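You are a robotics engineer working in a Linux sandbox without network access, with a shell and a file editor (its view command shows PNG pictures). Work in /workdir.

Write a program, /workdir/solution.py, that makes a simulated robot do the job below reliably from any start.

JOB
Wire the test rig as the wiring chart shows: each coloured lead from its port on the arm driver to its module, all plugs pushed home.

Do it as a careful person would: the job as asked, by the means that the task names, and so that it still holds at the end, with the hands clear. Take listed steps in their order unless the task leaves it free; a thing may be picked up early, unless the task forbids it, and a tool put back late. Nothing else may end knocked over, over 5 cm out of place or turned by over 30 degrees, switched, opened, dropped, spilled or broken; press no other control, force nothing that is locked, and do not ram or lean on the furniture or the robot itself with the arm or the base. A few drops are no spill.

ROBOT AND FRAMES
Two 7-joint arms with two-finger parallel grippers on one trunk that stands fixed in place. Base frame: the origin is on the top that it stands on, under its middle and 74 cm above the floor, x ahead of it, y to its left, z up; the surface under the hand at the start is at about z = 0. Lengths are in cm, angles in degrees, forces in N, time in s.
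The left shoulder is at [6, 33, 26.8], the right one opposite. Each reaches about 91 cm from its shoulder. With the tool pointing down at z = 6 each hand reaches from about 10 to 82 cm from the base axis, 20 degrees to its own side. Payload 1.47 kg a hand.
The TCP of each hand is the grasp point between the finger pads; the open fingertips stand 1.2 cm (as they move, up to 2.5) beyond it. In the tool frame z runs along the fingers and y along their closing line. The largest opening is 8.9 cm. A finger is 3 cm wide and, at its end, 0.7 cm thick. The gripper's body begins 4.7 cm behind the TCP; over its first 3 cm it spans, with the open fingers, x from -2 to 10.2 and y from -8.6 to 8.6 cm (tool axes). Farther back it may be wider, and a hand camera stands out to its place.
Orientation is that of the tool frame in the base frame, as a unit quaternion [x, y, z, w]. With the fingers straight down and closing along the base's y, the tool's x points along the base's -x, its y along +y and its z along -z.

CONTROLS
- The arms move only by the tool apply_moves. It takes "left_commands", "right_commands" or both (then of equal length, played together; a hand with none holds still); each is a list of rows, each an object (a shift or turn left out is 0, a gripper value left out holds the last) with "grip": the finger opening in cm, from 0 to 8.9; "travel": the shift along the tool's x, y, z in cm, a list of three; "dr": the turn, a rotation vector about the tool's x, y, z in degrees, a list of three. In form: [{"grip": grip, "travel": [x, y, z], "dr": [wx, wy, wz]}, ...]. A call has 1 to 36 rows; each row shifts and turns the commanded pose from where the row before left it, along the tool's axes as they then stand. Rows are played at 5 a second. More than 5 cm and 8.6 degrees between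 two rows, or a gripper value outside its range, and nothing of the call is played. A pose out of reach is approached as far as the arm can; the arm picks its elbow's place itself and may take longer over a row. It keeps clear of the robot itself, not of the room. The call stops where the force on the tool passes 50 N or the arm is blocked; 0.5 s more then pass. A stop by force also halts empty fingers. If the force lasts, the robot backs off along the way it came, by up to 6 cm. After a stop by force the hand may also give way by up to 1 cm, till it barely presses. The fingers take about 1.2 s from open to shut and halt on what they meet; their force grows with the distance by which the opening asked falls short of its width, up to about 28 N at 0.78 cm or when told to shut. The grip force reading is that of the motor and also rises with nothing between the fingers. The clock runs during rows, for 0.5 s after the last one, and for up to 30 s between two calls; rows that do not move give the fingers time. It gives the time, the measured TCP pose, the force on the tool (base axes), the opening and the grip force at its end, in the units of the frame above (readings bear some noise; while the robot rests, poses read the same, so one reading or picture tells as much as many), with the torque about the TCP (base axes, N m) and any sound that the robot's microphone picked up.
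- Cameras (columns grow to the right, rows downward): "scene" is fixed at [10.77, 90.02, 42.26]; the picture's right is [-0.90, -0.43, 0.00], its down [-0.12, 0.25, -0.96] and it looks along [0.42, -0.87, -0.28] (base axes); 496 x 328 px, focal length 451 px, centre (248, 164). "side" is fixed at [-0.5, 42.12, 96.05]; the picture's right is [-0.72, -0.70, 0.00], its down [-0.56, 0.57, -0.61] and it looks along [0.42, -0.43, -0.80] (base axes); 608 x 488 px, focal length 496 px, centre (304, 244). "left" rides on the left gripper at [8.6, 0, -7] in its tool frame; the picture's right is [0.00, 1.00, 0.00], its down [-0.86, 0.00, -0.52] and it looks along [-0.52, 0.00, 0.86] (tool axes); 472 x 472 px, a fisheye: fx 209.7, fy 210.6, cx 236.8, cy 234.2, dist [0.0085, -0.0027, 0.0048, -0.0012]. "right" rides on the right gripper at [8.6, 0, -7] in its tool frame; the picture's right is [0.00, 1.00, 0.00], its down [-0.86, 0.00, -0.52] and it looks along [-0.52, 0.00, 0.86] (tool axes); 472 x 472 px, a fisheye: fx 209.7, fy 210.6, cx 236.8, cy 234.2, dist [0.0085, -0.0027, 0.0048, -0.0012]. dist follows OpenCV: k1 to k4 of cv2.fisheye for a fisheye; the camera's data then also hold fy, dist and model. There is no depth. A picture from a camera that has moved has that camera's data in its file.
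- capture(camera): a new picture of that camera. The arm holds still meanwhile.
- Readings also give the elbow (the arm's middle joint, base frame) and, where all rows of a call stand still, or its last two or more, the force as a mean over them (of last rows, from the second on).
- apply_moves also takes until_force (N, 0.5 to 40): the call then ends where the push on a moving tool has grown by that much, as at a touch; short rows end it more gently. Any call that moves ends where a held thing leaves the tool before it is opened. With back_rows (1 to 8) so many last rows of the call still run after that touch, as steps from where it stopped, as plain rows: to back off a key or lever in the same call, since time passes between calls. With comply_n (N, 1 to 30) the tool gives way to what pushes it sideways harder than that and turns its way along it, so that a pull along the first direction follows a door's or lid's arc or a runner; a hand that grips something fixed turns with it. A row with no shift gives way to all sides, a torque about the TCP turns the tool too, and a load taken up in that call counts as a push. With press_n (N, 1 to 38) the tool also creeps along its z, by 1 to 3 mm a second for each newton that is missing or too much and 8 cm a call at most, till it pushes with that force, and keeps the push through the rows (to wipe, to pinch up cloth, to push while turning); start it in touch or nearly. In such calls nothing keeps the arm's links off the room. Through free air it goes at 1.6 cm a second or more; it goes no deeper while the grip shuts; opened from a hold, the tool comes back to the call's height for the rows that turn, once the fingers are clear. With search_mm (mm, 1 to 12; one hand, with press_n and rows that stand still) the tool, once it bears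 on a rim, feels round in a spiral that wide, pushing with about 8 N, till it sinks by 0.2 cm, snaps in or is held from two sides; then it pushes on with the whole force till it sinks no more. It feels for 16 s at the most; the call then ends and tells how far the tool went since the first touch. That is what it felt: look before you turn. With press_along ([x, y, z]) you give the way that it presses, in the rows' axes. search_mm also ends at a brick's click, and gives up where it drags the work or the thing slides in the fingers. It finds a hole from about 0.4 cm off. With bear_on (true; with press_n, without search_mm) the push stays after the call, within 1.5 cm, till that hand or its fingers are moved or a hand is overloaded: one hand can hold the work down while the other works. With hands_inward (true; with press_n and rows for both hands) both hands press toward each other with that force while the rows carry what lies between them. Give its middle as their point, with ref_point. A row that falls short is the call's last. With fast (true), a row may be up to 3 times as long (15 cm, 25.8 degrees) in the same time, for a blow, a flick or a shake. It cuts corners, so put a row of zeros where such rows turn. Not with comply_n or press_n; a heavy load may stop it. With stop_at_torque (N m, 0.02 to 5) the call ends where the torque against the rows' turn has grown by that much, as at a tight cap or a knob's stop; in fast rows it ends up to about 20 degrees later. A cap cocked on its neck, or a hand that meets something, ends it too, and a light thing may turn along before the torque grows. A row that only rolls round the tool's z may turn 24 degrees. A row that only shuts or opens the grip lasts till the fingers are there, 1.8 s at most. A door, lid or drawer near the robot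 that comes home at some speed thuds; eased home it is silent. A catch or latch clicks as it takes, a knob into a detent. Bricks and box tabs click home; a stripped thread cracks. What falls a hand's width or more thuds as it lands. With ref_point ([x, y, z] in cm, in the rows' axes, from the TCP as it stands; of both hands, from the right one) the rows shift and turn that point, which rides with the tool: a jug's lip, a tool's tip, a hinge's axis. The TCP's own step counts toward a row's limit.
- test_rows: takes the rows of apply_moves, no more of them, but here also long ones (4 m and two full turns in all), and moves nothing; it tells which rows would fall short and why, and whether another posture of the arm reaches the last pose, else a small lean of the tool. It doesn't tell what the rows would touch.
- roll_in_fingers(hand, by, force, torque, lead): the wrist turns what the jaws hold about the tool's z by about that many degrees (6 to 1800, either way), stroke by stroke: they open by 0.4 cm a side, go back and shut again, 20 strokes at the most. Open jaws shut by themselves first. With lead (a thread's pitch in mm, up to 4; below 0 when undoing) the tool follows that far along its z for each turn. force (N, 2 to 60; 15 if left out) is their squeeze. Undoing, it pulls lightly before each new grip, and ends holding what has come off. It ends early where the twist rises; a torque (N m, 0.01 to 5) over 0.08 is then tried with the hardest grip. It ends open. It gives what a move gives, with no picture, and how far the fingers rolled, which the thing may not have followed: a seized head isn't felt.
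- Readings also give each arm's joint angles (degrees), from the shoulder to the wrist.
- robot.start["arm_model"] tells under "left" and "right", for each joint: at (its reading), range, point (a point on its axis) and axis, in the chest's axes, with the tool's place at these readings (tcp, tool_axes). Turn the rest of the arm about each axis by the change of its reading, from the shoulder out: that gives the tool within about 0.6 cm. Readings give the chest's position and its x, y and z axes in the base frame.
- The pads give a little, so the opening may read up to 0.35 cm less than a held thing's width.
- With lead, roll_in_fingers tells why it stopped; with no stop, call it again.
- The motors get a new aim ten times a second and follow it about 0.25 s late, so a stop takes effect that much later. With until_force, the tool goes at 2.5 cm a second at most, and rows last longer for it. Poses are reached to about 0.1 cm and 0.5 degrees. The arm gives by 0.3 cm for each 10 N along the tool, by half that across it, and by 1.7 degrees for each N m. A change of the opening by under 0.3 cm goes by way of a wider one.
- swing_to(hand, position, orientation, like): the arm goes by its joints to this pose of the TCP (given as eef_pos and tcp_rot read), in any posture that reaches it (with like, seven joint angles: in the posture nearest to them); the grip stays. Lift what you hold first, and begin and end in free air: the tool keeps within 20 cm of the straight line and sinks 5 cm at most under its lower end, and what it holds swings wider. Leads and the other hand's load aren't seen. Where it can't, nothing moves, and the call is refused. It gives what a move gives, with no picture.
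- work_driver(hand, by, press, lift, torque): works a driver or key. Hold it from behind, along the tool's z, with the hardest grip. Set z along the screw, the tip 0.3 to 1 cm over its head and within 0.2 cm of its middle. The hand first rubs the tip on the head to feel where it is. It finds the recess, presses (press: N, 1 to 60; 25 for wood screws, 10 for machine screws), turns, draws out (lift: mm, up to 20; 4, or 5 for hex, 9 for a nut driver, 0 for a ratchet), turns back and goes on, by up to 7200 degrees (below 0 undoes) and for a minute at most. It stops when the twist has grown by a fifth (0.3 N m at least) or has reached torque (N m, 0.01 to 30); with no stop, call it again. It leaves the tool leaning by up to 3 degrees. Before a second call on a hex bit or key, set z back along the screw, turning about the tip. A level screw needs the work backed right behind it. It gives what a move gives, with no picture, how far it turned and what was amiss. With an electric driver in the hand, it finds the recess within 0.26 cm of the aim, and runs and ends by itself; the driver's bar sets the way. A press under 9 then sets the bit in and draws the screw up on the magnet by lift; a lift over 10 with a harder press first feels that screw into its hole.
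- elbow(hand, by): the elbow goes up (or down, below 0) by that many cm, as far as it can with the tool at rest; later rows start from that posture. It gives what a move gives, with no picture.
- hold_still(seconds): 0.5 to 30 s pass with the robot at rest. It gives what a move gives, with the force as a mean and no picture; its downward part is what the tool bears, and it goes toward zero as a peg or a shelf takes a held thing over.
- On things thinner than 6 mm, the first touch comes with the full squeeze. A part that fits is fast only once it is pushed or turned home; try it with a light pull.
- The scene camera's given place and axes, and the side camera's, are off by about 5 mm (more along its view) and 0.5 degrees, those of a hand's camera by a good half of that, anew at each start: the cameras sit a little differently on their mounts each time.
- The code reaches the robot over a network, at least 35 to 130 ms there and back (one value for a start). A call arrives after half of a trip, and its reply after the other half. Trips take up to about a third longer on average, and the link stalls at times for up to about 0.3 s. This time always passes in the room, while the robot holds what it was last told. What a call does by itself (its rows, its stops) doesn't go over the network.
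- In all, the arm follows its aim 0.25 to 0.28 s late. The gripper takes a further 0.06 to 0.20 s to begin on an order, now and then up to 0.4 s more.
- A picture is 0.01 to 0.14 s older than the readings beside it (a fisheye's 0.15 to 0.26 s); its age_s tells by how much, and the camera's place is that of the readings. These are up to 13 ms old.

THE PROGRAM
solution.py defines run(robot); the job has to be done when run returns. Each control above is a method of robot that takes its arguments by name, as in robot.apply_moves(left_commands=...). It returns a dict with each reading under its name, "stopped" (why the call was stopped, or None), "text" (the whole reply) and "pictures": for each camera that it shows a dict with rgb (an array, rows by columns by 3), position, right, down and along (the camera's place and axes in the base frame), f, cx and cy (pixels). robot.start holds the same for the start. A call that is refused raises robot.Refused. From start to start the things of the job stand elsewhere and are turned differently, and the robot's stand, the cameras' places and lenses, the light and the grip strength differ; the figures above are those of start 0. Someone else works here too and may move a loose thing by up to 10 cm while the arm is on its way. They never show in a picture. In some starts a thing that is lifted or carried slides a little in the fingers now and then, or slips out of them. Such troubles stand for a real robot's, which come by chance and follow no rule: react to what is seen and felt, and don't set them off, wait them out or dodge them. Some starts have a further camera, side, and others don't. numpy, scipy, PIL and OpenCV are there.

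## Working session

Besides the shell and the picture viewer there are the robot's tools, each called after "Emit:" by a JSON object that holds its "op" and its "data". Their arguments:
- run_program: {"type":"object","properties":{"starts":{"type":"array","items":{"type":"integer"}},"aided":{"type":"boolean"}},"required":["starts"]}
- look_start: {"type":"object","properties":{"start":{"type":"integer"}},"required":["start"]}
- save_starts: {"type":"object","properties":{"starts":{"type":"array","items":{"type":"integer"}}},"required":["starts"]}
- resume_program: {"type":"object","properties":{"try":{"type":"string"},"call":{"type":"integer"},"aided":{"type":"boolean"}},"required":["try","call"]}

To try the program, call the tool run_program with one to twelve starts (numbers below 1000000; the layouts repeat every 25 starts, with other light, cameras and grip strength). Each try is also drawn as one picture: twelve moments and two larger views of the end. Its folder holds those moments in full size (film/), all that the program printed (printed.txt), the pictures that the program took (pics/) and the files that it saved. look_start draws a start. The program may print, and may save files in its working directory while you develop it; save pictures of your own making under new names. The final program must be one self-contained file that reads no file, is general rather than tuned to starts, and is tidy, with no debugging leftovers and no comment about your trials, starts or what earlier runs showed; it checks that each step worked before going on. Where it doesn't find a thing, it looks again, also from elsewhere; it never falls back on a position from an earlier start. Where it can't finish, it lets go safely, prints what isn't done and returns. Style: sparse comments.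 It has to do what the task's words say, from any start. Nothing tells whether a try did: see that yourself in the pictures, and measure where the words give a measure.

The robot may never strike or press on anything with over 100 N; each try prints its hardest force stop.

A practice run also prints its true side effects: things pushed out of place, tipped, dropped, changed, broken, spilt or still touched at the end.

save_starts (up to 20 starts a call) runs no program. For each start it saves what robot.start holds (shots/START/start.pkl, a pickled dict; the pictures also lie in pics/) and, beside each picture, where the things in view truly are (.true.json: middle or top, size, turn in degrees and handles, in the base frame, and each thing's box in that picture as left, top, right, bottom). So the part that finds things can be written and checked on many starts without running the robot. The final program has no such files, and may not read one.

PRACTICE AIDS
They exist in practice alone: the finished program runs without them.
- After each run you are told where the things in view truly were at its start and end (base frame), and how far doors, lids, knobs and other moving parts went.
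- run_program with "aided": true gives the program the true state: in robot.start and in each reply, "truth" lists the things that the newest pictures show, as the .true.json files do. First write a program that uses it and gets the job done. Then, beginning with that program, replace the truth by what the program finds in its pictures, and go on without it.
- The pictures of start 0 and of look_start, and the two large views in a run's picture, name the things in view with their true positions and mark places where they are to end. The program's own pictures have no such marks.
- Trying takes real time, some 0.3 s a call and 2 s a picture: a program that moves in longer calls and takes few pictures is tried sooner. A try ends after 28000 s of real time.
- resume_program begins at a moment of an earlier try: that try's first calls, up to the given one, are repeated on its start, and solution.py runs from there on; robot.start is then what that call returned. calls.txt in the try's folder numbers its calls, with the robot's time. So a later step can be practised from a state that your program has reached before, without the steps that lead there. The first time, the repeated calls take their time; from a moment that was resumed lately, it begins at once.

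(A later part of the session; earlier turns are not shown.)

```bash
cd /workdir && cat src/e_hand* src/f_grasp*
```

```text
FLIP = np.diag([-1., 1., -1.])
TIPS = 2.47  # how far the nearly shut fingertips stand beyond the TCP
WIDE, OVER = 8.9, 12.  # the largest opening, and the height of the empty hand's way
ELBOW_UP, ELBOW_OUT = [30, -17, 0, 128, 0, 70, -148], [-20, 30, 70, 145, -35, 45, -160]


class Hand:
    """One arm. Its frame is the TCP's, but with z up the fingers and the camera behind; poses are given in ground."""

    def __init__(self, robot, name):
        self.robot, self.name = robot, name
        self.side = 1 if name == 'left' else -1
        self.shoulder = np.array([6, 33 * self.side, 26.8])
        self.ground, self.mount = Frame(), np.zeros(6)
        self.sounds = []
        self.read(robot.start)

    def read(self, reply):
        axes = Rot.from_quat(reply[self.name + '_tcp_rot']).as_matrix() @ FLIP
        self.frame = self.ground.inv() * Frame(reply[self.name + '_eef_pos'], axes)
        self.width, self.joints = reply[self.name + '_width'], reply[self.name + '_joint angles']
        self.sounds += [line for line in reply['text'].splitlines() if line.startswith('heard')]
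        self.force = np.array(reply[self.name + '_contact_force']) @ self.ground.A
        self.stopped = reply['stopped']

    def heard(self, sound):
        """How many such sounds there were since the last time of asking."""
        count = len(self.sounds)
        self.sounds = [line for line in self.sounds if sound not in line]
        return count - len(self.sounds)

    def wrist(self, frame):
        """The wrist's distance from the shoulder, and the yaw counted on from where the last joint's range begins."""
        wrist = (self.ground * frame).out([0, 0, 25]) - self.shoulder
        heading = np.degrees(np.arctan2(wrist[1], wrist[0])) - self.ground.yaw
        twist = wrap((frame.yaw - heading) * self.side - 135) + 135
        return np.linalg.norm(wrist), twist, heading + twist * self.side

    def reaches(self, frame):
        distance, twist, _ = self.wrist(frame)
        return (19.5 if twist > 4 else 25.5) < distance < 69.5 and -36 < twist < 300

    def rows(self, frames, step):
        rows, frame = [], self.frame
        for goal in frames:
            last = np.array([*frame.o, frame.yaw, frame.pitch])
            change = np.array([*(goal.o - frame.o), wrap(goal.yaw - frame.yaw), goal.pitch - frame.pitch])
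            n = int(np.ceil(max(np.linalg.norm(change[:3]) / step, np.hypot(*change[3:]) / 7, 1e-6)))
            for k in range(1, n + 1):
                to = posed(*(last + change * k / n))
                d = frame.inv() * to
                rows.append({'travel': (FLIP @ d.o).tolist(),
                             'dr': (FLIP @ Rot.from_matrix(d.A).as_rotvec(degrees=True)).tolist()})
                frame = to
        return rows

    def play(self, rows, **options):
        """An elbow that is swung aside near the shoulder is raised on the way, or the first joint would run to its end."""
        while rows:
            cramped = self.joints[1] < -10 and self.joints[2] < -45 and not options
            now, rows = (rows[:4], rows[4:]) if cramped else (rows[:24], rows[24:])
            self.read(self.robot.apply_moves(**{self.name + '_commands': now}, **options))
            if self.stopped:
                break
            if cramped and rows:
                self.raise_elbow()

    def raise_elbow(self):
        self.read(self.robot.elbow(hand=self.name, by=20))

    def near(self, frame, within):
        turned = Rot.from_matrix(frame.A.T @ self.frame.A).magnitude()
        return np.linalg.norm(frame.o - self.frame.o) < within and np.degrees(turned) < 0.7 + 4 * within

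    def move(self, *frames, step=4.5, grip=None, within=0.6, **options):
        """Go through the frames; tells whether the hand got to the last one."""
        rows = self.rows(frames, step)
        if grip is not None:
            rows[0]['grip'] = grip
        self.play(rows, **options)
        for _ in range(2):
            if not self.stopped and not self.near(frames[-1], within):
                if abs(self.joints[2]) > 45 and not self.near(frames[-1], 0.6):
                    self.raise_elbow()
                self.play(self.rows(frames[-1:], step), **options)
        return not self.stopped and self.near(frames[-1], max(within, 0.3))

    def at_height(self, z):
        return self.frame + max(z - self.frame.o[2], 0) * UP

    def travel(self, goal, height=0., **options):
        """Take the empty hand to goal by way of the given height, turning the way that the wrist allows."""
        height = max(height, goal.o[2], self.frame.o[2])
        wound = self.side * (self.joints[6] + 160)
        yaw = (wound + wrap(self.frame.yaw - wound) + self.wrist(goal)[2]) / 2
        midway = posed(*(self.frame.o + goal.o)[:2] / 2, height, yaw, (self.frame.pitch + goal.pitch) / 2)
        return self.move(self.at_height(height), midway, goal + (height - goal.o[2]) * UP, goal, **options)

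    def swing(self, goal, posture):
        """Go high above goal by the joints, into about that posture."""
        self.move(self.at_height(24))
        goal = self.ground * goal + (25 - goal.o[2]) * UP
        try:
            self.read(self.robot.swing_to(hand=self.name, position=goal.o.tolist(), like=posture,
                                          orientation=Rot.from_matrix(goal.A @ FLIP).as_quat().tolist()))
        except self.robot.Refused:
            self.raise_elbow()

    def straighten(self):
        """Regain the elbow-up posture, which the arm leaves where its last joint is at an end."""
        if abs(self.joints[2]) > 35:
            self.swing(self.ground.inv() * flat(38, 12 * self.side, 0), ELBOW_UP)

    def hover(self, goal, opening):
        """Travel to a place over the work; the elbow goes out where the last joint can't turn far enough."""
        if self.wrist(goal)[1] < 4:
            self.swing(goal, ELBOW_OUT)
        else:
            self.straighten()
        return self.travel(goal, OVER, grip=opening)

    def grip(self, opening):
        self.play([{'grip': opening}])

    def look(self):
        self.read(self.robot.hold_still(seconds=0.5))
        return View(self.robot.capture(camera=self.name)['pictures'][self.name], self.mount, self.width, self.ground)


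JAWS, PINCH = 2.4, 1.5  # openings to go round a plug, and round a wire or a pin
TRUNK = 8.  # the room kept round the middle of the robot


def finger_thickness(h):
    return np.interp(h, [-TIPS, 1.2, 1.7, 3, 3.8, 4.3, 4.5], [0.75, 0.9, 1.3, 2.6, 4, 4.9, 5.7])


def gripper_outline():
    h = np.arange(-TIPS, 9, 0.4)
    x, y = np.interp(h, [1.2, 1.7, 3, 4.2, 4.3], [1.5, 1.3, 0.9, 0.7, 2]), finger_thickness(h) + 1.4
    camera = list(itertools.product((-7, -11.5), (-3, 3), (4.7,)))
    return np.concatenate([np.c_[i * x, j * y, h] for i in (1, -1) for j in (1, -1)] + [camera])


OUTLINE = gripper_outline()


def rig_gap(points):
    """Least distance of the points from the rig: its base plate, its boxes and what stands on the modules."""
    x, y, z = points[:, 0], abs(points[:, 1]), points[:, 2]
    solids = [np.maximum(-0.3 - x, z - 1.2), np.maximum(-x, z - BOX_TOP), np.max([1 - x, z - 12.5, 11.5 - y], 0)]
    return np.maximum(np.min(solids, 0), y - RIG_HALF - 1).min()


def finger_gap(frame, opening, balls):
    """Least distance of the balls from the room that the fingers sweep as they come down and shut."""
    x, y, h = frame.into(balls[:, :3]).T
    return (np.max([abs(x) - 1.5, abs(y) - opening / 2 - finger_thickness(h), -TIPS - h], 0) - balls[:, 3]).min(initial=9)


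def feasible(hand, frame):
    outline = frame.out(OUTLINE)
    return hand.reaches(frame) and rig_gap(outline) > 0.2 and np.hypot(*hand.ground.out(outline)[:, :2].T).min() > TRUNK


def way_in(hand, frame, opening, top, balls):
    """The frames for the fingers to pass on their way down to frame; None if there is no room.

    Where wires cover the place, the fingers come down beside it, shut, and brush them off just above top.
    """
    plugs = balls[balls[:, 3] > WIRE]
    if not feasible(hand, frame) or finger_gap(frame, opening, plugs) < 0:
        return None
    if finger_gap(frame, opening, balls) > 0.05:
        return []
    above, ahead = frame + (top + 0.12 - frame.out(OUTLINE)[:, 2].min()) * UP, turn(frame.yaw)
    starts = [(np.hypot(x, y) + 0.3 * x, above + ahead @ [x, y, 0]) for x in range(-4, 5) for y in np.arange(-4, 4.5, 0.5)]
    starts = [(cost - 6 * min(gap, 0.7), start) for cost, start in starts if (gap := finger_gap(start, 0, balls)) > 0.25]
    for _, start in sorted(starts, key=lambda option: option[0]):
        if feasible(hand, start) and finger_gap(start + (above.o - start.o) / 2, 0, plugs) > 0.2:
            return [start, above]
    return None


# How far behind the plug's front the fingers take it, their lean to its tail, their tips' height over its axis,
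# and whether the hand faces backwards.
GRASPS = [(1.95, 0, -0.3, 0), (2.4, 0, -0.3, 0), (2.4, 15, -0.22, 0), (2.9, 0, -0.3, 0), (2.9, 15, -0.22, 0),
          (1.95, 0, 0.05, 0), (2.4, 15, 0.15, 0), (1.95, 25, 0.03, 1), (1.7, -15, -0.22, 0), (1.95, 0, -0.3, 1)]
# These only serve to take a plug elsewhere; for its pin, the fingers come down ahead of it.
PIN_GRASPS = [(-2.3, 0, -0.5, 0), (-2.3, 0, -0.5, 1), (-2.3, -15, -0.3, 0)]
FRONT_GRASPS = [(0.5, 0, -0.3, 0), (-0.6, 0, -0.3, 0), (-0.6, 0, -0.3, 1)] + PIN_GRASPS


def grasp_frame(plug, grasp):
    back, lean, rise, backwards = grasp
    return posed(*plug.out([-back, 0, 0]) + rise * UP, plug.yaw, lean) * posed(0, 0, TIPS, 180 * backwards)


def opening_for(grasp):
    return PINCH if grasp in PIN_GRASPS else JAWS


def ways_in(hand, plug, grasps, balls):
    """Those grasps that have room at the plug, each with its way in."""
    ways = {g: way_in(hand, grasp_frame(plug.pose, g), opening_for(g), plug.top, balls) for g in grasps if plug.quality}
    return {g: way for g, way in ways.items() if way is not None}


def awkwardness(hand, plug):
    """The cost, in moves, of the trouble that the rig and the arm's reach give in taking this plug."""
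    for n, cost in ((0, 0), (4, 0.3), (7, 1), (8, 1)):
        if plug.quality and feasible(hand, grasp_frame(plug.pose, GRASPS[n])):
            return cost + max(abs(plug.pose.yaw) - 40, 0) / 60
    return TUG
```

```bash
cd /workdir && cat src/g_plan* src/h_job*
```

```text
BRUSH, TUG = 2.2, 4.5  # the cost, in moves, of having to brush wires off a plug, and to get it free in another way
SPOTS = [(x, side * y) for x in (-5, -9, -15, -19.5) for y in (2.5, 7, 11, 15.5, 20, 24.5, 29) for side in (1, -1) if x < -5 or y > 7]
BEZIER = np.array([[comb(5, k) * t ** k * (1 - t) ** (5 - k) for k in range(6)] for t in np.linspace(0, 1, 30)])
ALONG = np.linspace(0, LENGTH, KNOTS)


def unit(v):
    return v / (np.linalg.norm(v) + 1e-9)


def drape(a, b):
    """The likely course of the wire between two plugs."""
    back_a, back_b = -a.pose.A[:, 0], -b.pose.A[:, 0]
    middle, across = (a.tail + b.tail) / 2, 8 * unit(b.tail - a.tail)
    taut = BEZIER @ [a.tail, a.tail + 5 * back_a, middle - across, middle + across, b.tail + 5 * back_b, b.tail]
    bulge = np.outer(BEZIER[:, 2] + BEZIER[:, 3], unit(back_a + back_b))
    depths = np.arange(0, 32, 4.)
    wire = resample(taut + bulge * np.interp(LENGTH, span(taut + depths[:, None, None] * bulge), depths))
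    falls = [p.tail[2] - (0.1 if p.socket is None else 0.21) * s for p, s in ((a, ALONG), (b, ALONG[::-1]))]
    wire[:, 2] = np.maximum(np.max(falls, 0), WIRE)
    return wire


@lru_cache(None)
def placed(x, y=None, yaw=0):
    """A foreseen plug: in the socket x, or lying at x, y."""
    return Plug(Frame(socket_at(x)), x) if y is None else Plug(flat(x, y, yaw, HALF))


def relaxed(plug, other):
    """A loose plug turns till its wire leaves it about as a free bow would."""
    if plug.socket is not None:
        return plug
    chord, yaw = other.tail - plug.tail, plug.pose.yaw
    bow = np.interp(np.linalg.norm(chord), [7, 17, 25, 31, LENGTH], [95, 83, 60, 42, 0])
    off = min((wrap(np.degrees(np.arctan2(chord[1], chord[0])) + 180 + s * bow - yaw) for s in (1, -1)), key=abs)
    if abs(off) < 15 or not plug.quality:
        return plug
    return placed(*plug.pose.o[:2], 10 * round((yaw + off - np.copysign(10, off)) / 10))


class Lead:
    """Two plugs and the wire from the first to the second, as seen or (with no wire given) as foreseen."""

    def __init__(self, plugs, wire=None):
        self.plugs, self.seen = plugs, wire is not None
        self.wire = wire if self.seen else drape(*plugs)
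        self.loose = any(p.socket is None for p in plugs)

    @cached_property
    def balls(self):
        x, y, z = self.wire.T
        return np.r_[np.c_[x, y, np.where(z < 0.5, WIRE, z), np.full(len(z), WIRE)], self.plugs[0].balls, self.plugs[1].balls]

    def beyond(self, end, length=5.):
        """The lead's balls without one plug and the given length of its wire."""
        along = np.linspace(0, span(self.wire), KNOTS)[::1 - 2 * end]
        return np.r_[self.balls[:KNOTS][along > length], self.plugs[1 - end].balls]

    def flips(self, end, y):
        """Whether this plug passes its partner on the way to y."""
        return (y - self.plugs[1 - end].pose.o[1]) * (self.plugs[end].pose.o[1] - self.plugs[1 - end].pose.o[1]) < 0

    def after(self, end, goal):
        """The lead with one plug taken to a socket or a spot, and the cost of the strain that puts on it."""
        old, other = self.plugs[end], self.plugs[1 - end]
        new = placed(*goal) if isinstance(goal, tuple) else placed(goal)
        chord = (new.pose.o - other.pose.o) * [1, 1, 0]
        apart = np.linalg.norm(chord)
        if other.socket is None:
            strain = max(apart - 29, 0) * 0.25
            if apart > 33:
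                other = placed(*(other.pose.o + unit(chord) * (apart - 33))[:2].round(), round(other.pose.yaw, -1))
        else:
            strain = max(apart - 28, 0) * 0.4 + max(apart - 32, 0) * 3
        strain += max(6 - abs(chord[1]), 0) * 0.4
        if self.flips(end, new.pose.o[1]):
            strain += 4 if None in (new.socket, other.socket) else 2.5
        if new.socket is None:
            strain += 0.3 + max(5 - np.linalg.norm(new.pose.o - old.pose.o), 0)
        for _ in range(2):
            new, other = relaxed(new, other), relaxed(other, new)
        return foreseen((other, new) if end else (new, other)), strain


foreseen = lru_cache(20000)(Lead)


def obstacles(leads, colour, end, length=5.):
    return np.concatenate([lead.beyond(end, length) if c == colour else lead.balls for c, lead in leads.items()])


def crowding(plug, balls, sure=False):
    """How surely (0 to 1) the balls are in the fingers' way at this plug: those of plugs, the raised ones, and all."""
    p = plug.pose.into(balls[:, :3])
    gaps = np.maximum(abs(p[:, 0] + 1.8) - 1.7, abs(p[:, 1]) - 2.05) - balls[:, 3]
    solid, raised = gaps[balls[:, 3] > WIRE].min(), gaps[balls[:, 2] > 0.55].min(initial=9)
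    gaps = np.array([solid, raised, raised]) * 5 if sure else np.array([2 * solid, raised - 0.2, gaps.min() + 0.3]) * 0.8
    return 0.5 - 0.5 * np.tanh(gaps)


TAKING, TAKING_BURIED, LAYING = np.array([[TUG - BRUSH, BRUSH, 0], [TUG - BRUSH, 0, BRUSH], [3, 3, 0.5]])


class Planner:
    """Orders the moves so that no plug gets buried under a wire or is lifted from beneath one.

    A move is (colour, end, goal), the goal being a socket or a spot to lay the plug down for the time being.
    """

    def __init__(self, hand, leads, wiring, home, tries):
        self.leads, self.wiring, self.home, self.tries = leads, wiring, home, tries
        self.rng = np.random.default_rng(0)
        self.awkward = lru_cache(None)(lambda plug: awkwardness(hand, plug))
        plugs = {(c, e): plug for c, lead in leads.items() for e, plug in enumerate(lead.plugs)}
        self.neighbours = {a: [b for b in plugs if b != a and crowding(plugs[a], plugs[b].balls, True)[0] > 0.5] for a in plugs}
        self.freeing = {a: 3 if ways_in(hand, plugs[a], FRONT_GRASPS, obstacles(leads, *a)) else 8 for a in plugs if self.neighbours[a]}
        for name in ('alone', 'crowded', 'crossed', 'played'):
            setattr(self, name, lru_cache(50000)(getattr(self, name)))

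    def alone(self, lead, end, goal):
        """A move as if no other lead were there: its outcome, effort, trouble in grasping, and how it drags on a wire above."""
        moved, strain = lead.after(end, goal)
        way = abs(moved.plugs[end].middle[1] - lead.plugs[end].middle[1])
        trouble = self.awkward(lead.plugs[end]) + crowding(lead.plugs[end], lead.beyond(end), lead.seen) @ TAKING
        drag = (1 + way / 10) * (2 if lead.flips(end, moved.plugs[end].pose.o[1]) else 1) + 3 * isinstance(goal, tuple)
        return moved, 1 + strain + way / 200, trouble, min(drag, 10)

    @staticmethod
    def crowded(lead, end, other):
        return (np.array([TAKING, TAKING_BURIED, LAYING]) @ crowding(lead.plugs[end], other.balls, lead.seen and other.seen)).tolist()

    @staticmethod
    def crossed(lead, other):
        return [(int(i), int(j), bool(lead.wire[i, 2] < other.wire[j, 2])) for i, j in zip(*crossings(lead.wire, other.wire))]

    def hooks(self, lead, end, stamps, other, others_stamps):
        """How badly another wire lies over this one; the part near a plug that was moved later lies on top."""
        def layer(stamps, knot):
            return max(stamps[0] * (knot < 42), stamps[1] * (knot > 18))
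        return sum(1 - 0.8 * abs(end - i / KNOTS) for i, j, lower in self.crossed(lead, other)
                   if (layer(stamps, i), not lower) < (layer(others_stamps, j), True))

    def played(self, plan):
        """The cost of these moves, the leads after them, each plug's last move, and the pairs of leads hooked together."""
        if not plan:
            return 0., self.leads, {c: (0, 0) for c in self.leads}, {}
        total, leads, stamps, links = self.played(plan[:-1])
        (colour, end, goal), n = plan[-1], len(plan)
        lead, own = leads[colour], stamps[colour]
        moved, effort, trouble, drag = self.alone(lead, end, goal)
        total += effort + self.tries[colour, end] * (0.7 ** n + isinstance(goal, tuple))
        for c, other in leads.items():
            if c != colour:
                trouble += self.crowded(lead, end, other)[max(stamps[c]) > own[end]]
                if hooked := max(self.hooks(lead, end, own, other, stamps[c]), links.get((colour, end, c), 0)):
                    links = {**links, (colour, end, c): hooked}
                    detour = sum(dist(moved.plugs[end].tail, p.tail) for p in other.plugs)
                    total += drag * hooked * (2 if other.loose else min(0.4 + 0.1 * max(detour - 32, 0), 1.5))
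                if isinstance(goal, tuple):
                    total += self.crowded(moved, end, other)[2]
        jammed = not own[end] and any(not stamps[c][e] for c, e in self.neighbours[colour, end])
        total += self.freeing[colour, end] if jammed else min(trouble, TUG + 0.2 * trouble)
        return total, {**leads, colour: moved}, {**stamps, colour: (own[0], n) if end else (n, own[1])}, links

    def cost(self, plan):
        return self.played(tuple(plan))[0]

    def mended(self, plan):
        """The plan with one last move into a fitting socket for each plug that isn't home, and none after it."""
        goals = {}
        for colour, lead in self.leads.items():
            def agreement(sockets):
                return sum(2 * (lead.plugs[e].socket == s) + ((colour, e, s) in plan) for e, s in enumerate(sockets))
            for end, socket in enumerate(max(itertools.permutations(self.wiring[colour]), key=agreement)):
                if not (lead.plugs[end].socket == socket and socket in self.home):
                    goals[colour, end] = socket
        moves = []
        for colour, end, goal in plan:
            if (colour, end) in goals:
                moves.append((colour, end, goal if isinstance(goal, tuple) else goals.pop((colour, end))))
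        return moves + [(*plug, socket) for plug, socket in goals.items()]

    def varied(self, plan):
        plan, pick = list(plan), self.rng.integers
        n, kind = pick(len(plan)), pick(10)
        colour, end, goal = plan[n]
        spot = colour, end, SPOTS[pick(len(SPOTS))]
        if kind < 3:
            plan.insert(pick(len(plan)), plan.pop(n))
        elif kind < 5:
            rest = [m for m in plan if m[0] != colour]
            n = pick(len(rest) + 1)
            plan = rest[:n] + [m for m in plan if m[0] == colour] + rest[n:]
        elif kind < 6:
            plan = [(c, e, sum(self.wiring[c]) - g if c == colour and not isinstance(g, tuple) else g) for c, e, g in plan]
        elif isinstance(goal, tuple):
            plan[n:n + 1] = [spot] if kind < 9 else []
        elif kind < 8:
            plan.insert(pick(n + 1), spot)
        return self.mended(plan)

    def improve(self, plan, rounds):
        """Simulated annealing, starting from the plan so far."""
        best = plan = self.mended(plan)
        least = cost = self.cost(plan)
        for heat in np.tile(np.geomspace(2, 0.3, 150 * len(plan) ** 2), rounds):
            trial = self.varied(plan)
            if (new := self.cost(trial)) < cost + heat * self.rng.exponential():
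                plan, cost = trial, new
                if cost < least - 0.05:
                    best, least = plan, cost
        return best


# Hand poses (x, y, z, yaw, pitch) to look from: first in the base frame for the left hand, then in the rig's frame.
SEARCH = [(38, 12, 27), (38, 2, 27), (44, 20, 27), (33, -10, 27), (32, 14, 30), (50, 5, 30), (42, -18, 27)]
SOCKET_VIEWS = [(-2.5, 20, 13, 10, 25), (-7, 8, 10, 40, 0), (-7, -4, 10, -30, 0), (-2.5, -20, 13, 0, 25)]
CHART_VIEWS = [(1, -10, 25, 0, 60), (1, 0, 25, 0, 60), (-3, -16, 24, -5, 65), (3, 6, 28, 10, 55)]
BENCH_VIEWS = [(-13, -20, 17, 38, 9), (5, -6, 16, -10, -22), (-14, 3, 16, -5, -5), (2, 31, 16, 35, -30)]
MORE_VIEWS = [(-11, 22, 16, 15, -10), (0, 10, 16, 20, -20), (-2, -20, 16, 0, -20)]
CARRY = 8.5  # the height of a carried plug
MOVES = 60


class Stuck(Exception):
    pass


def mirrored(hand, x, y, z, yaw=0., pitch=0.):
    return posed(x, y * hand.side, z, yaw * hand.side, pitch)


def look_from(hand, frame):
    hand.straighten()
    hand.travel(frame, grip=WIDE)
    return hand.look()


def withdraw(hand):
    hand.travel(hand.ground.inv() * mirrored(hand, 36, 46, 32, 30))


def locate_rig(hand):
    """The rig's rough pose in the base frame, once two views agree on it."""
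    found = []
    for pose in SEARCH:
        rig, score = find_rig(look_from(hand, mirrored(hand, *pose)))
        if score > 0.45:
            if any(np.linalg.norm(rig.o - other.o) < 2 and abs(rig.yaw - other.yaw) < 4 for other in found):
                return rig
            found.append(rig)
    raise Stuck('the rig was not found')


def set_up(robot):
    """Find the rig and give the hand on its side, calibrated on the sockets, with the views taken for that."""
    hand, idle = Hand(robot, 'left'), Hand(robot, 'right')
    withdraw(idle)
    rig = locate_rig(hand)
    if rig.o[1] < -2:
        withdraw(hand)
        hand = idle
    views = []
    for shift in (0, 2, -2):
        views += [look_from(hand, rig * (mirrored(hand, *pose) + [-abs(shift) / 2, shift, 0])) for pose in SOCKET_VIEWS]
        for reach in (1.4, 0.6, 0.3):
            rig, agreeing = adjust(rig, views, hand.mount, reach)
        if agreeing >= 10:
            hand.ground, hand.frame = rig, rig.inv() * hand.frame
            for view in views:
                view.given = rig.inv() * view.given
            return hand, views
    raise Stuck('the sockets were not found')


def read_wiring(hand, views):
    for pose in CHART_VIEWS:
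        hand.move(hand.at_height(20))
        chart = look_from(hand, mirrored(hand, *pose))
        if wiring := read_chart(chart, views):
            return wiring
        views = views + [look_from(hand, posed(-1, y + pose[1] / 4, 14, 0, 30)) for y in (20, -20)]
    raise Stuck('the chart could not be read')


def as_lead(plugs, wire, before):
    """A lead from what was seen of it, with its ends in the same order as before."""
    def shift(plugs):
        return sum(np.linalg.norm(a.middle - b.middle) for a, b in zip(plugs, before.plugs))
    if before and shift(plugs[::-1]) < shift(plugs):
        plugs, wire = plugs[::-1], wire[::-1]
    return Lead(plugs, wire)


class Job:
    def __init__(self, hand, wiring):
        self.hand, self.wiring = hand, wiring
        self.leads, self.plan = {}, []
        self.tries, self.misses, self.tugs = Counter(), Counter(), defaultdict(list)  # for each plug
        self.seated = {}  # the colour in each socket where a plug was felt to go home
        self.least_depth = {}  # a plug seen farther out than this is pushed again
        self.held, self.thickness = None, 0.  # the plug's pose in the hand, and the opening on it

    def survey(self):
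        hand, views = self.hand, []
        for poses in (BENCH_VIEWS, MORE_VIEWS):
            frames = [mirrored(hand, *pose) for pose in poses]
            frames.sort(key=lambda f: f.o[1], reverse=bool(hand.frame.o[1] > 0))
            views += [look_from(hand, frame) for frame in frames]
            bench = Bench(views, self.seated)
            if bench.complete:
                break
        self.leads = {c: as_lead(bench.plugs[c], wire, self.leads.get(c)) for c, wire in bench.wires.items()}
        depths = {(p.socket, c): p.pose.o[0] for c, plugs in bench.plugs.items() for p in plugs}
        still = {s: c for s, c in self.seated.items() if depths.get((s, c), -9) > self.least_depth[s]}
        self.seated = {} if hand.heard('pop') > len(self.seated) - len(still) else still
        for socket, colour in self.seated.items():
            self.least_depth[socket] = max(self.least_depth[socket], min(depths[socket, colour], 0.03) - 0.12)

    def undone(self):
        return [c for c, sockets in self.wiring.items() if any(self.seated.get(s) != c for s in sockets)]

    def work(self):
        for _ in range(MOVES):
            self.survey()
            if not self.undone():
                return
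            planner = Planner(self.hand, self.leads, self.wiring, self.seated, self.tries)
            self.plan = planner.improve(self.plan, 1 if self.plan else 6)
            while self.plan:
                colour, end, goal = self.plan[0]
                at_goal = self.leads[colour].plugs[end].socket == goal
                self.tries[colour, end] += 1
                if not (self.push_home(colour, end) if at_goal else self.carry_out(colour, end, goal)):
                    break
                self.plan.pop(0)
                if not at_goal:
                    break

    def carry_out(self, colour, end, goal):
        """After a missed grasp the plug is first taken elsewhere by its front, then by its wire."""
        lead, misses = self.leads[colour], self.misses[colour, end]
        plug, other = lead.plugs[end], lead.plugs[1 - end]
        ways = self.ways(colour, end, goal, FRONT_GRASPS if misses >= 1 else GRASPS + FRONT_GRASPS)
        if plug.socket is None and (not ways or misses >= 2):
            self.tug(colour, end)
            self.misses[colour, end] = 0
            return False
        grasp, to = ways[0] if ways else (GRASPS[0], goal)
        if not self.take(colour, end, grasp):
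            return False
        if grasp in GRASPS:
            self.back_out(plug, obstacles(self.leads, colour, end))
        moved = lead.after(end, to)[0]
        target = moved.plugs[end]
        passing = [other.pose + [-2, 0, 7]] if lead.flips(end, target.pose.o[1]) and abs(other.pose.yaw) < 30 else []
        hooked = any(lower for c in self.leads if c != colour for _, _, lower in Planner.crossed(lead, self.leads[c]))
        care = {'until_force': min(8 + 5 * self.tries[colour, end], 30)} if hooked else {}
        if target.socket is None:
            done = self.carry(passing, target.pose + UP, care)
        else:
            done = self.carry(passing, target.pose + [-2.5, 0, 0], care) and self.insert(colour, to)
        self.put_down(plug.pose)
        if done:
            self.leads[colour] = moved
        return done and (to == goal or isinstance(goal, tuple))

    def ways(self, colour, end, goal, grasps):
        """Grasps that have room at the plug, each with the goal, or with a free spot near it if it can't serve there."""
        hand, lead, balls = self.hand, self.leads[colour], obstacles(self.leads, colour, end)
        plug, target = lead.plugs[end], lead.after(end, goal)[0].plugs[end]

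        def serves(grasp, goal):
            here, there = (grasp_frame(p.pose, grasp) for p in (plug, lead.after(end, goal)[0].plugs[end]))
            return feasible(hand, there) and abs(hand.wrist(there)[2] - hand.wrist(here)[2]) < 175

        def trouble(spot):
            moved, strain = lead.after(end, spot)
            return (strain + awkwardness(hand, moved.plugs[end]) + crowding(moved.plugs[end], balls) @ LAYING
                    + np.linalg.norm(target.pose.o[:2] - spot) / 12 + 0.2 * self.tries[colour, end] * np.random.rand())

        ways = ways_in(hand, plug, grasps, balls)
        grasps = sorted(ways, key=lambda g: grasps.index(g) + 6.5 * bool(ways[g]) + 0.5 * self.tries[colour, end] * np.random.rand())
        for goal in [goal] + sorted(SPOTS, key=trouble):
            if serving := [(g, goal) for g in grasps if serves(g, goal)]:
                return serving
        return []

    def come_down(self, frame, opening, way):
        """Bring the open fingers to frame, till they touch something."""
        hand = self.hand
        if way:
            hand.grip(0)
            hand.move(way[0] + 4 * UP, within=0.1)
            hand.move(way[0], step=1, until_force=3)
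            hand.move(way[1], step=0.7, until_force=6, within=0.15)
            hand.grip(opening)
        else:
            hand.move(frame * Frame(2.2 * UP), grip=opening, within=0.15)
        hand.move(frame, step=0.4, until_force=3.5, within=0.3)

    def take(self, colour, end, grasp):
        """Come down on a plug, with a last look on the way, and shut the fingers on it."""
        hand, plug = self.hand, self.leads[colour].plugs[end]
        lying = plug.middle[2] < 1.02 and abs(plug.pose.pitch) < 4
        pose = flat(*plug.pose.o[:2], plug.pose.yaw, HALF) if lying else posed(*plug.pose.o, plug.pose.yaw, plug.pose.pitch)
        self.misses[colour, end] += 0.5
        if not hand.hover(grasp_frame(pose, grasp) * Frame(5.5 * UP), 3.2):
            return False
        seen, overlap = fit_plug([hand.look()], colour, pose, (0.3, 0.3, 0, 5, 0, 0))
        if not overlap or overlap[0] < 0.7 or np.linalg.norm(seen.o - pose.o) > 1:
            return False
        self.misses[colour, end] += 0.5
        frame, opening = grasp_frame(seen, grasp), opening_for(grasp)
        self.come_down(frame, opening, way_in(hand, frame, opening, Plug(seen).top, obstacles(self.leads, colour, end)))
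        if hand.near(frame, 0.4):
            if grasp in PIN_GRASPS:
                hand.move(frame + -0.7 * seen.A[:, 0], step=0.4, within=0.15)
            hand.grip(0)
            if abs(hand.width - (2 * WIRE if grasp in PIN_GRASPS else 2 * HALF)) < 0.25:
                held = hand.frame.inv() * seen
                self.held, self.thickness = posed(held.o[0], 0, held.o[2], 180 * grasp[3], held.pitch), hand.width
                self.misses[colour, end] = 0
                return True
        self.let_go(opening)
        return False

    def back_out(self, plug, balls):
        """Draw the held plug out of its socket, or from under what lies over its front."""
        near = plug.pose.into(balls[balls[:, 2] > 0.55, :3])
        clear = self.hand.frame + -3 * plug.pose.A[:, 0] + 0.3 * UP * (plug.socket is None)
        if (plug.socket is not None or (abs(near[:, :2] + [0.7, 0]) < [2.8, 2.2]).all(1).any()) and feasible(self.hand, clear):
            self.hand.move(clear, step=0.7)

    def holding(self):
        if self.hand.width < 0.7 * self.thickness:
            self.held = None
        return self.held is not None

    def holding_at(self, pose):
        """The hand's frame that puts the held plug at this pose."""
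        return pose * self.held.inv()

    def carry(self, passing, target, care):
        """Lift the plug and bring it to target; it goes over its partner side by side, so that the wire rolls over."""
        hand = self.hand
        start = hand.frame * self.held
        lifted, over = (Frame([min(p.o[0], x), p.o[1], CARRY], p.A) for p, x in ((start, -1.5), (target, -4)))
        passing = [p for p in passing if feasible(hand, self.holding_at(p))]
        return (hand.move(*map(self.holding_at, [lifted, *passing, over]), step=3.5, **care) and self.holding()
                and hand.move(self.holding_at(target), step=2.5) and self.holding())

    def check_hold(self, colour):
        """See whether the plug still sits well in the fingers, and how far along."""
        hand = self.hand
        pose, overlap = fit_plug([hand.look()], colour, hand.frame * self.held, (0.3, 0, 0, 0, 0, 0), (9, 6, 3), held=True)
        if not self.holding() or not overlap or overlap[0] < 0.4:
            return False
        shift = (hand.frame * self.held).into(pose.o)[0] * (overlap[0] > 0.65)
        # From the camera a plug that slid back looks like one that slid down.
        self.held = self.held * Frame([shift, 0, 0] if shift > -0.3 else [shift / 2, 0, shift / 2])
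        return True

    def press(self, force, **search):
        along = FLIP @ self.hand.frame.A.T @ [1, 0, 0]
        self.hand.heard('snap')
        self.hand.play([{'grip': 0}] * 4, press_n=force, press_along=along.tolist(), **search)
        return self.hand.heard('snap')

    def insert(self, colour, socket):
        hand, home = self.hand, Frame(socket_at(socket))
        for force, search in ((18, 4), (24, 8)):
            if not self.check_hold(colour) or not feasible(hand, self.holding_at(home + [-0.35, 0, 0])):
                break
            if not hand.move(self.holding_at(home + [-1.3, 0, 0]), within=0.06) or not self.holding():
                break
            if self.press(force, search_mm=search):
                self.seated[socket], self.least_depth[socket] = colour, -0.15
            elif not self.holding():
                break
            elif not self.check_hold(colour) or (hand.frame * self.held).o[0] < -0.35:
                hand.move(hand.frame + [-2, 0, 0], step=1)
                continue
            self.let_go(back=0.9)
            return True
        return False

    def push_home(self, colour, end):
        """Press a plug that sits in its socket, but isn't known to be home."""
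        if not self.take(colour, end, GRASPS[1]):
            return False
        done = self.press(20) or self.holding() and (self.hand.frame * self.held).o[0] > -0.2
        if done:
            socket = self.leads[colour].plugs[end].socket
            self.seated[socket], self.least_depth[socket] = colour, -0.4
        self.let_go(back=0.9)
        return done

    def put_down(self, *elsewhere):
        """Lay a plug that is still held on the table, clear of the rig, and leave."""
        hand = self.hand
        if not self.holding():
            return
        for pose in (hand.frame * self.held, *elsewhere):
            spot, now = flat(min(pose.o[0], -5), pose.o[1], pose.yaw, HALF + 0.05), hand.frame * self.held
            if now.o[2] > 2.5:
                hand.move(self.holding_at(spot + (now.o[2] - spot.o[2]) * UP))
            if not self.holding() or hand.move(self.holding_at(spot), step=0.6, until_force=3) or hand.stopped:
                break
        self.let_go()

    def let_go(self, opening=JAWS, back=0.):
        """Open and rise; a wire that pulls at the fingers is given slack, so that it drops off.

        After a press the arm still aims ahead of where it is, so it then goes back first.
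        """
        hand, self.held = self.hand, None
        hand.grip(opening)
        hand.move(hand.frame + [-back, 0, 0.2], hand.frame + [-back, 0, 6], within=1.5)
        for _ in range(3):
            slack = hand.frame + 3 * unit(hand.force * [1, 1, 0])
            if np.linalg.norm(hand.force) > 4.5 and feasible(hand, slack):
                hand.move(slack)

    def pinches(self, wire, balls):
        """Places to pinch the wire near its start, with their cost, their distance along it and the way in."""
        along = distances(wire)
        for k, flip in itertools.product(np.flatnonzero((along > 2.2)[:-2] & (along < 24)[:-2]), (0, 180)):
            ahead = wire[k - 2] - wire[k + 2]
            frame = posed(*wire[k, :2], TIPS + max(wire[k, 2] - 0.7, 0) - 0.15, np.degrees(np.arctan2(ahead[1], ahead[0])) + flip)
            if feasible(self.hand, frame):
                way = way_in(self.hand, frame, PINCH, wire[max(k - 3, 0):k + 4, 2].max() + 0.4, balls[balls[:, 2] > 0.4])
                lying = max(0.3 - finger_gap(frame, PINCH, balls[balls[:, 2] <= 0.4]), 0)
                cost = 0.2 * along[k] + 4 * lying + (6 if way is None else 0.6 * bool(way)) + 0.4 * np.random.rand()
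                yield cost + abs(self.hand.wrist(frame)[1] - 50) / 200, along[k], frame, way

    def tug(self, colour, end):
        """Pull a plug that the fingers can't get at to a free place, by its wire; each time harder and by another part."""
        hand, lead, earlier = self.hand, self.leads[colour], self.tugs[colour, end]
        plug, other, around = lead.plugs[end], lead.plugs[1 - end], obstacles(self.leads, colour, end, 20)
        _, along, frame, way = min(self.pinches(lead.wire[::1 - 2 * end], around), default=[0, 0, None, None],
                                   key=lambda p: p[0] + sum(abs(p[1] - e) < 2 for e in earlier))
        if frame is None:
            return
        earlier.append(along)
        slack, reach = np.clip((along - 3) / 6, 0, 1), np.linalg.norm((plug.pose.o - frame.o)[:2])

        def trouble(there):
            return (awkwardness(hand, there) + crowding(there, around) @ TAKING + abs(there.pose.yaw) / 60
                    + max(there.pose.o[0] + 3.5, 0) + 0.15 * max(-10 - there.pose.o[0], 0) + max(abs(there.middle[1]) - RIG_HALF, 0)
                    + max(np.linalg.norm(there.middle - other.middle) - 29, 0))

        def cost(to):
            line = (plug.pose.o - to.o) * [1, 1, 0]
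            towed = flat(*(to.o + reach * unit(line))[:2], np.degrees(np.arctan2(line[1], line[0])), HALF)
            towed = towed if np.linalg.norm(line) > reach else plug.pose
            return ((1 - slack) * trouble(Plug(to * frame.inv() * plug.pose)) + slack * trouble(Plug(towed))
                    + 9 * (not feasible(hand, to)) + 0.1 * abs(np.linalg.norm(to.o - frame.o) - 4)
                    + 2 * max(-finger_gap(to + (frame.o - to.o) / 2 + UP, 0.4, around), 0))
        turns = (0, np.clip(-plug.pose.yaw, -60, 60))
        to = min((posed(*frame.o + [dx, dy, 0], frame.yaw + by) for dx in range(-12, 7, 2) for dy in range(-10, 11, 2)
                  for by in turns), key=cost)
        if hand.hover(frame + 6 * UP, PINCH):
            self.come_down(frame, PINCH, way)
            hand.move(hand.frame + 0.08 * UP)
            hand.grip(0)
            if hand.width > 0.2:
                hand.move(hand.frame + UP)
                hand.move(to + 1.2 * UP, step=1, until_force=min(2 + 3 * len(earlier), 14))
                hand.move(hand.frame + -0.7 * UP, until_force=3)
        self.let_go(PINCH)


def run(robot):
    job = None
    try:
        hand, views = set_up(robot)
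        job = Job(hand, read_wiring(hand, views))
        job.work()
    except (Stuck, robot.Refused) as error:
        print('Stopped:', error)
    if job is None:
        print('Not done: no lead is plugged in.')
        return
    print(f'Not done: {", ".join(job.undone())}.' if job.undone() else 'All leads are plugged in as the chart shows.')
    with suppress(robot.Refused):
        job.put_down()
        job.hand.travel(mirrored(job.hand, -12, 8, 26), grip=WIDE)
```

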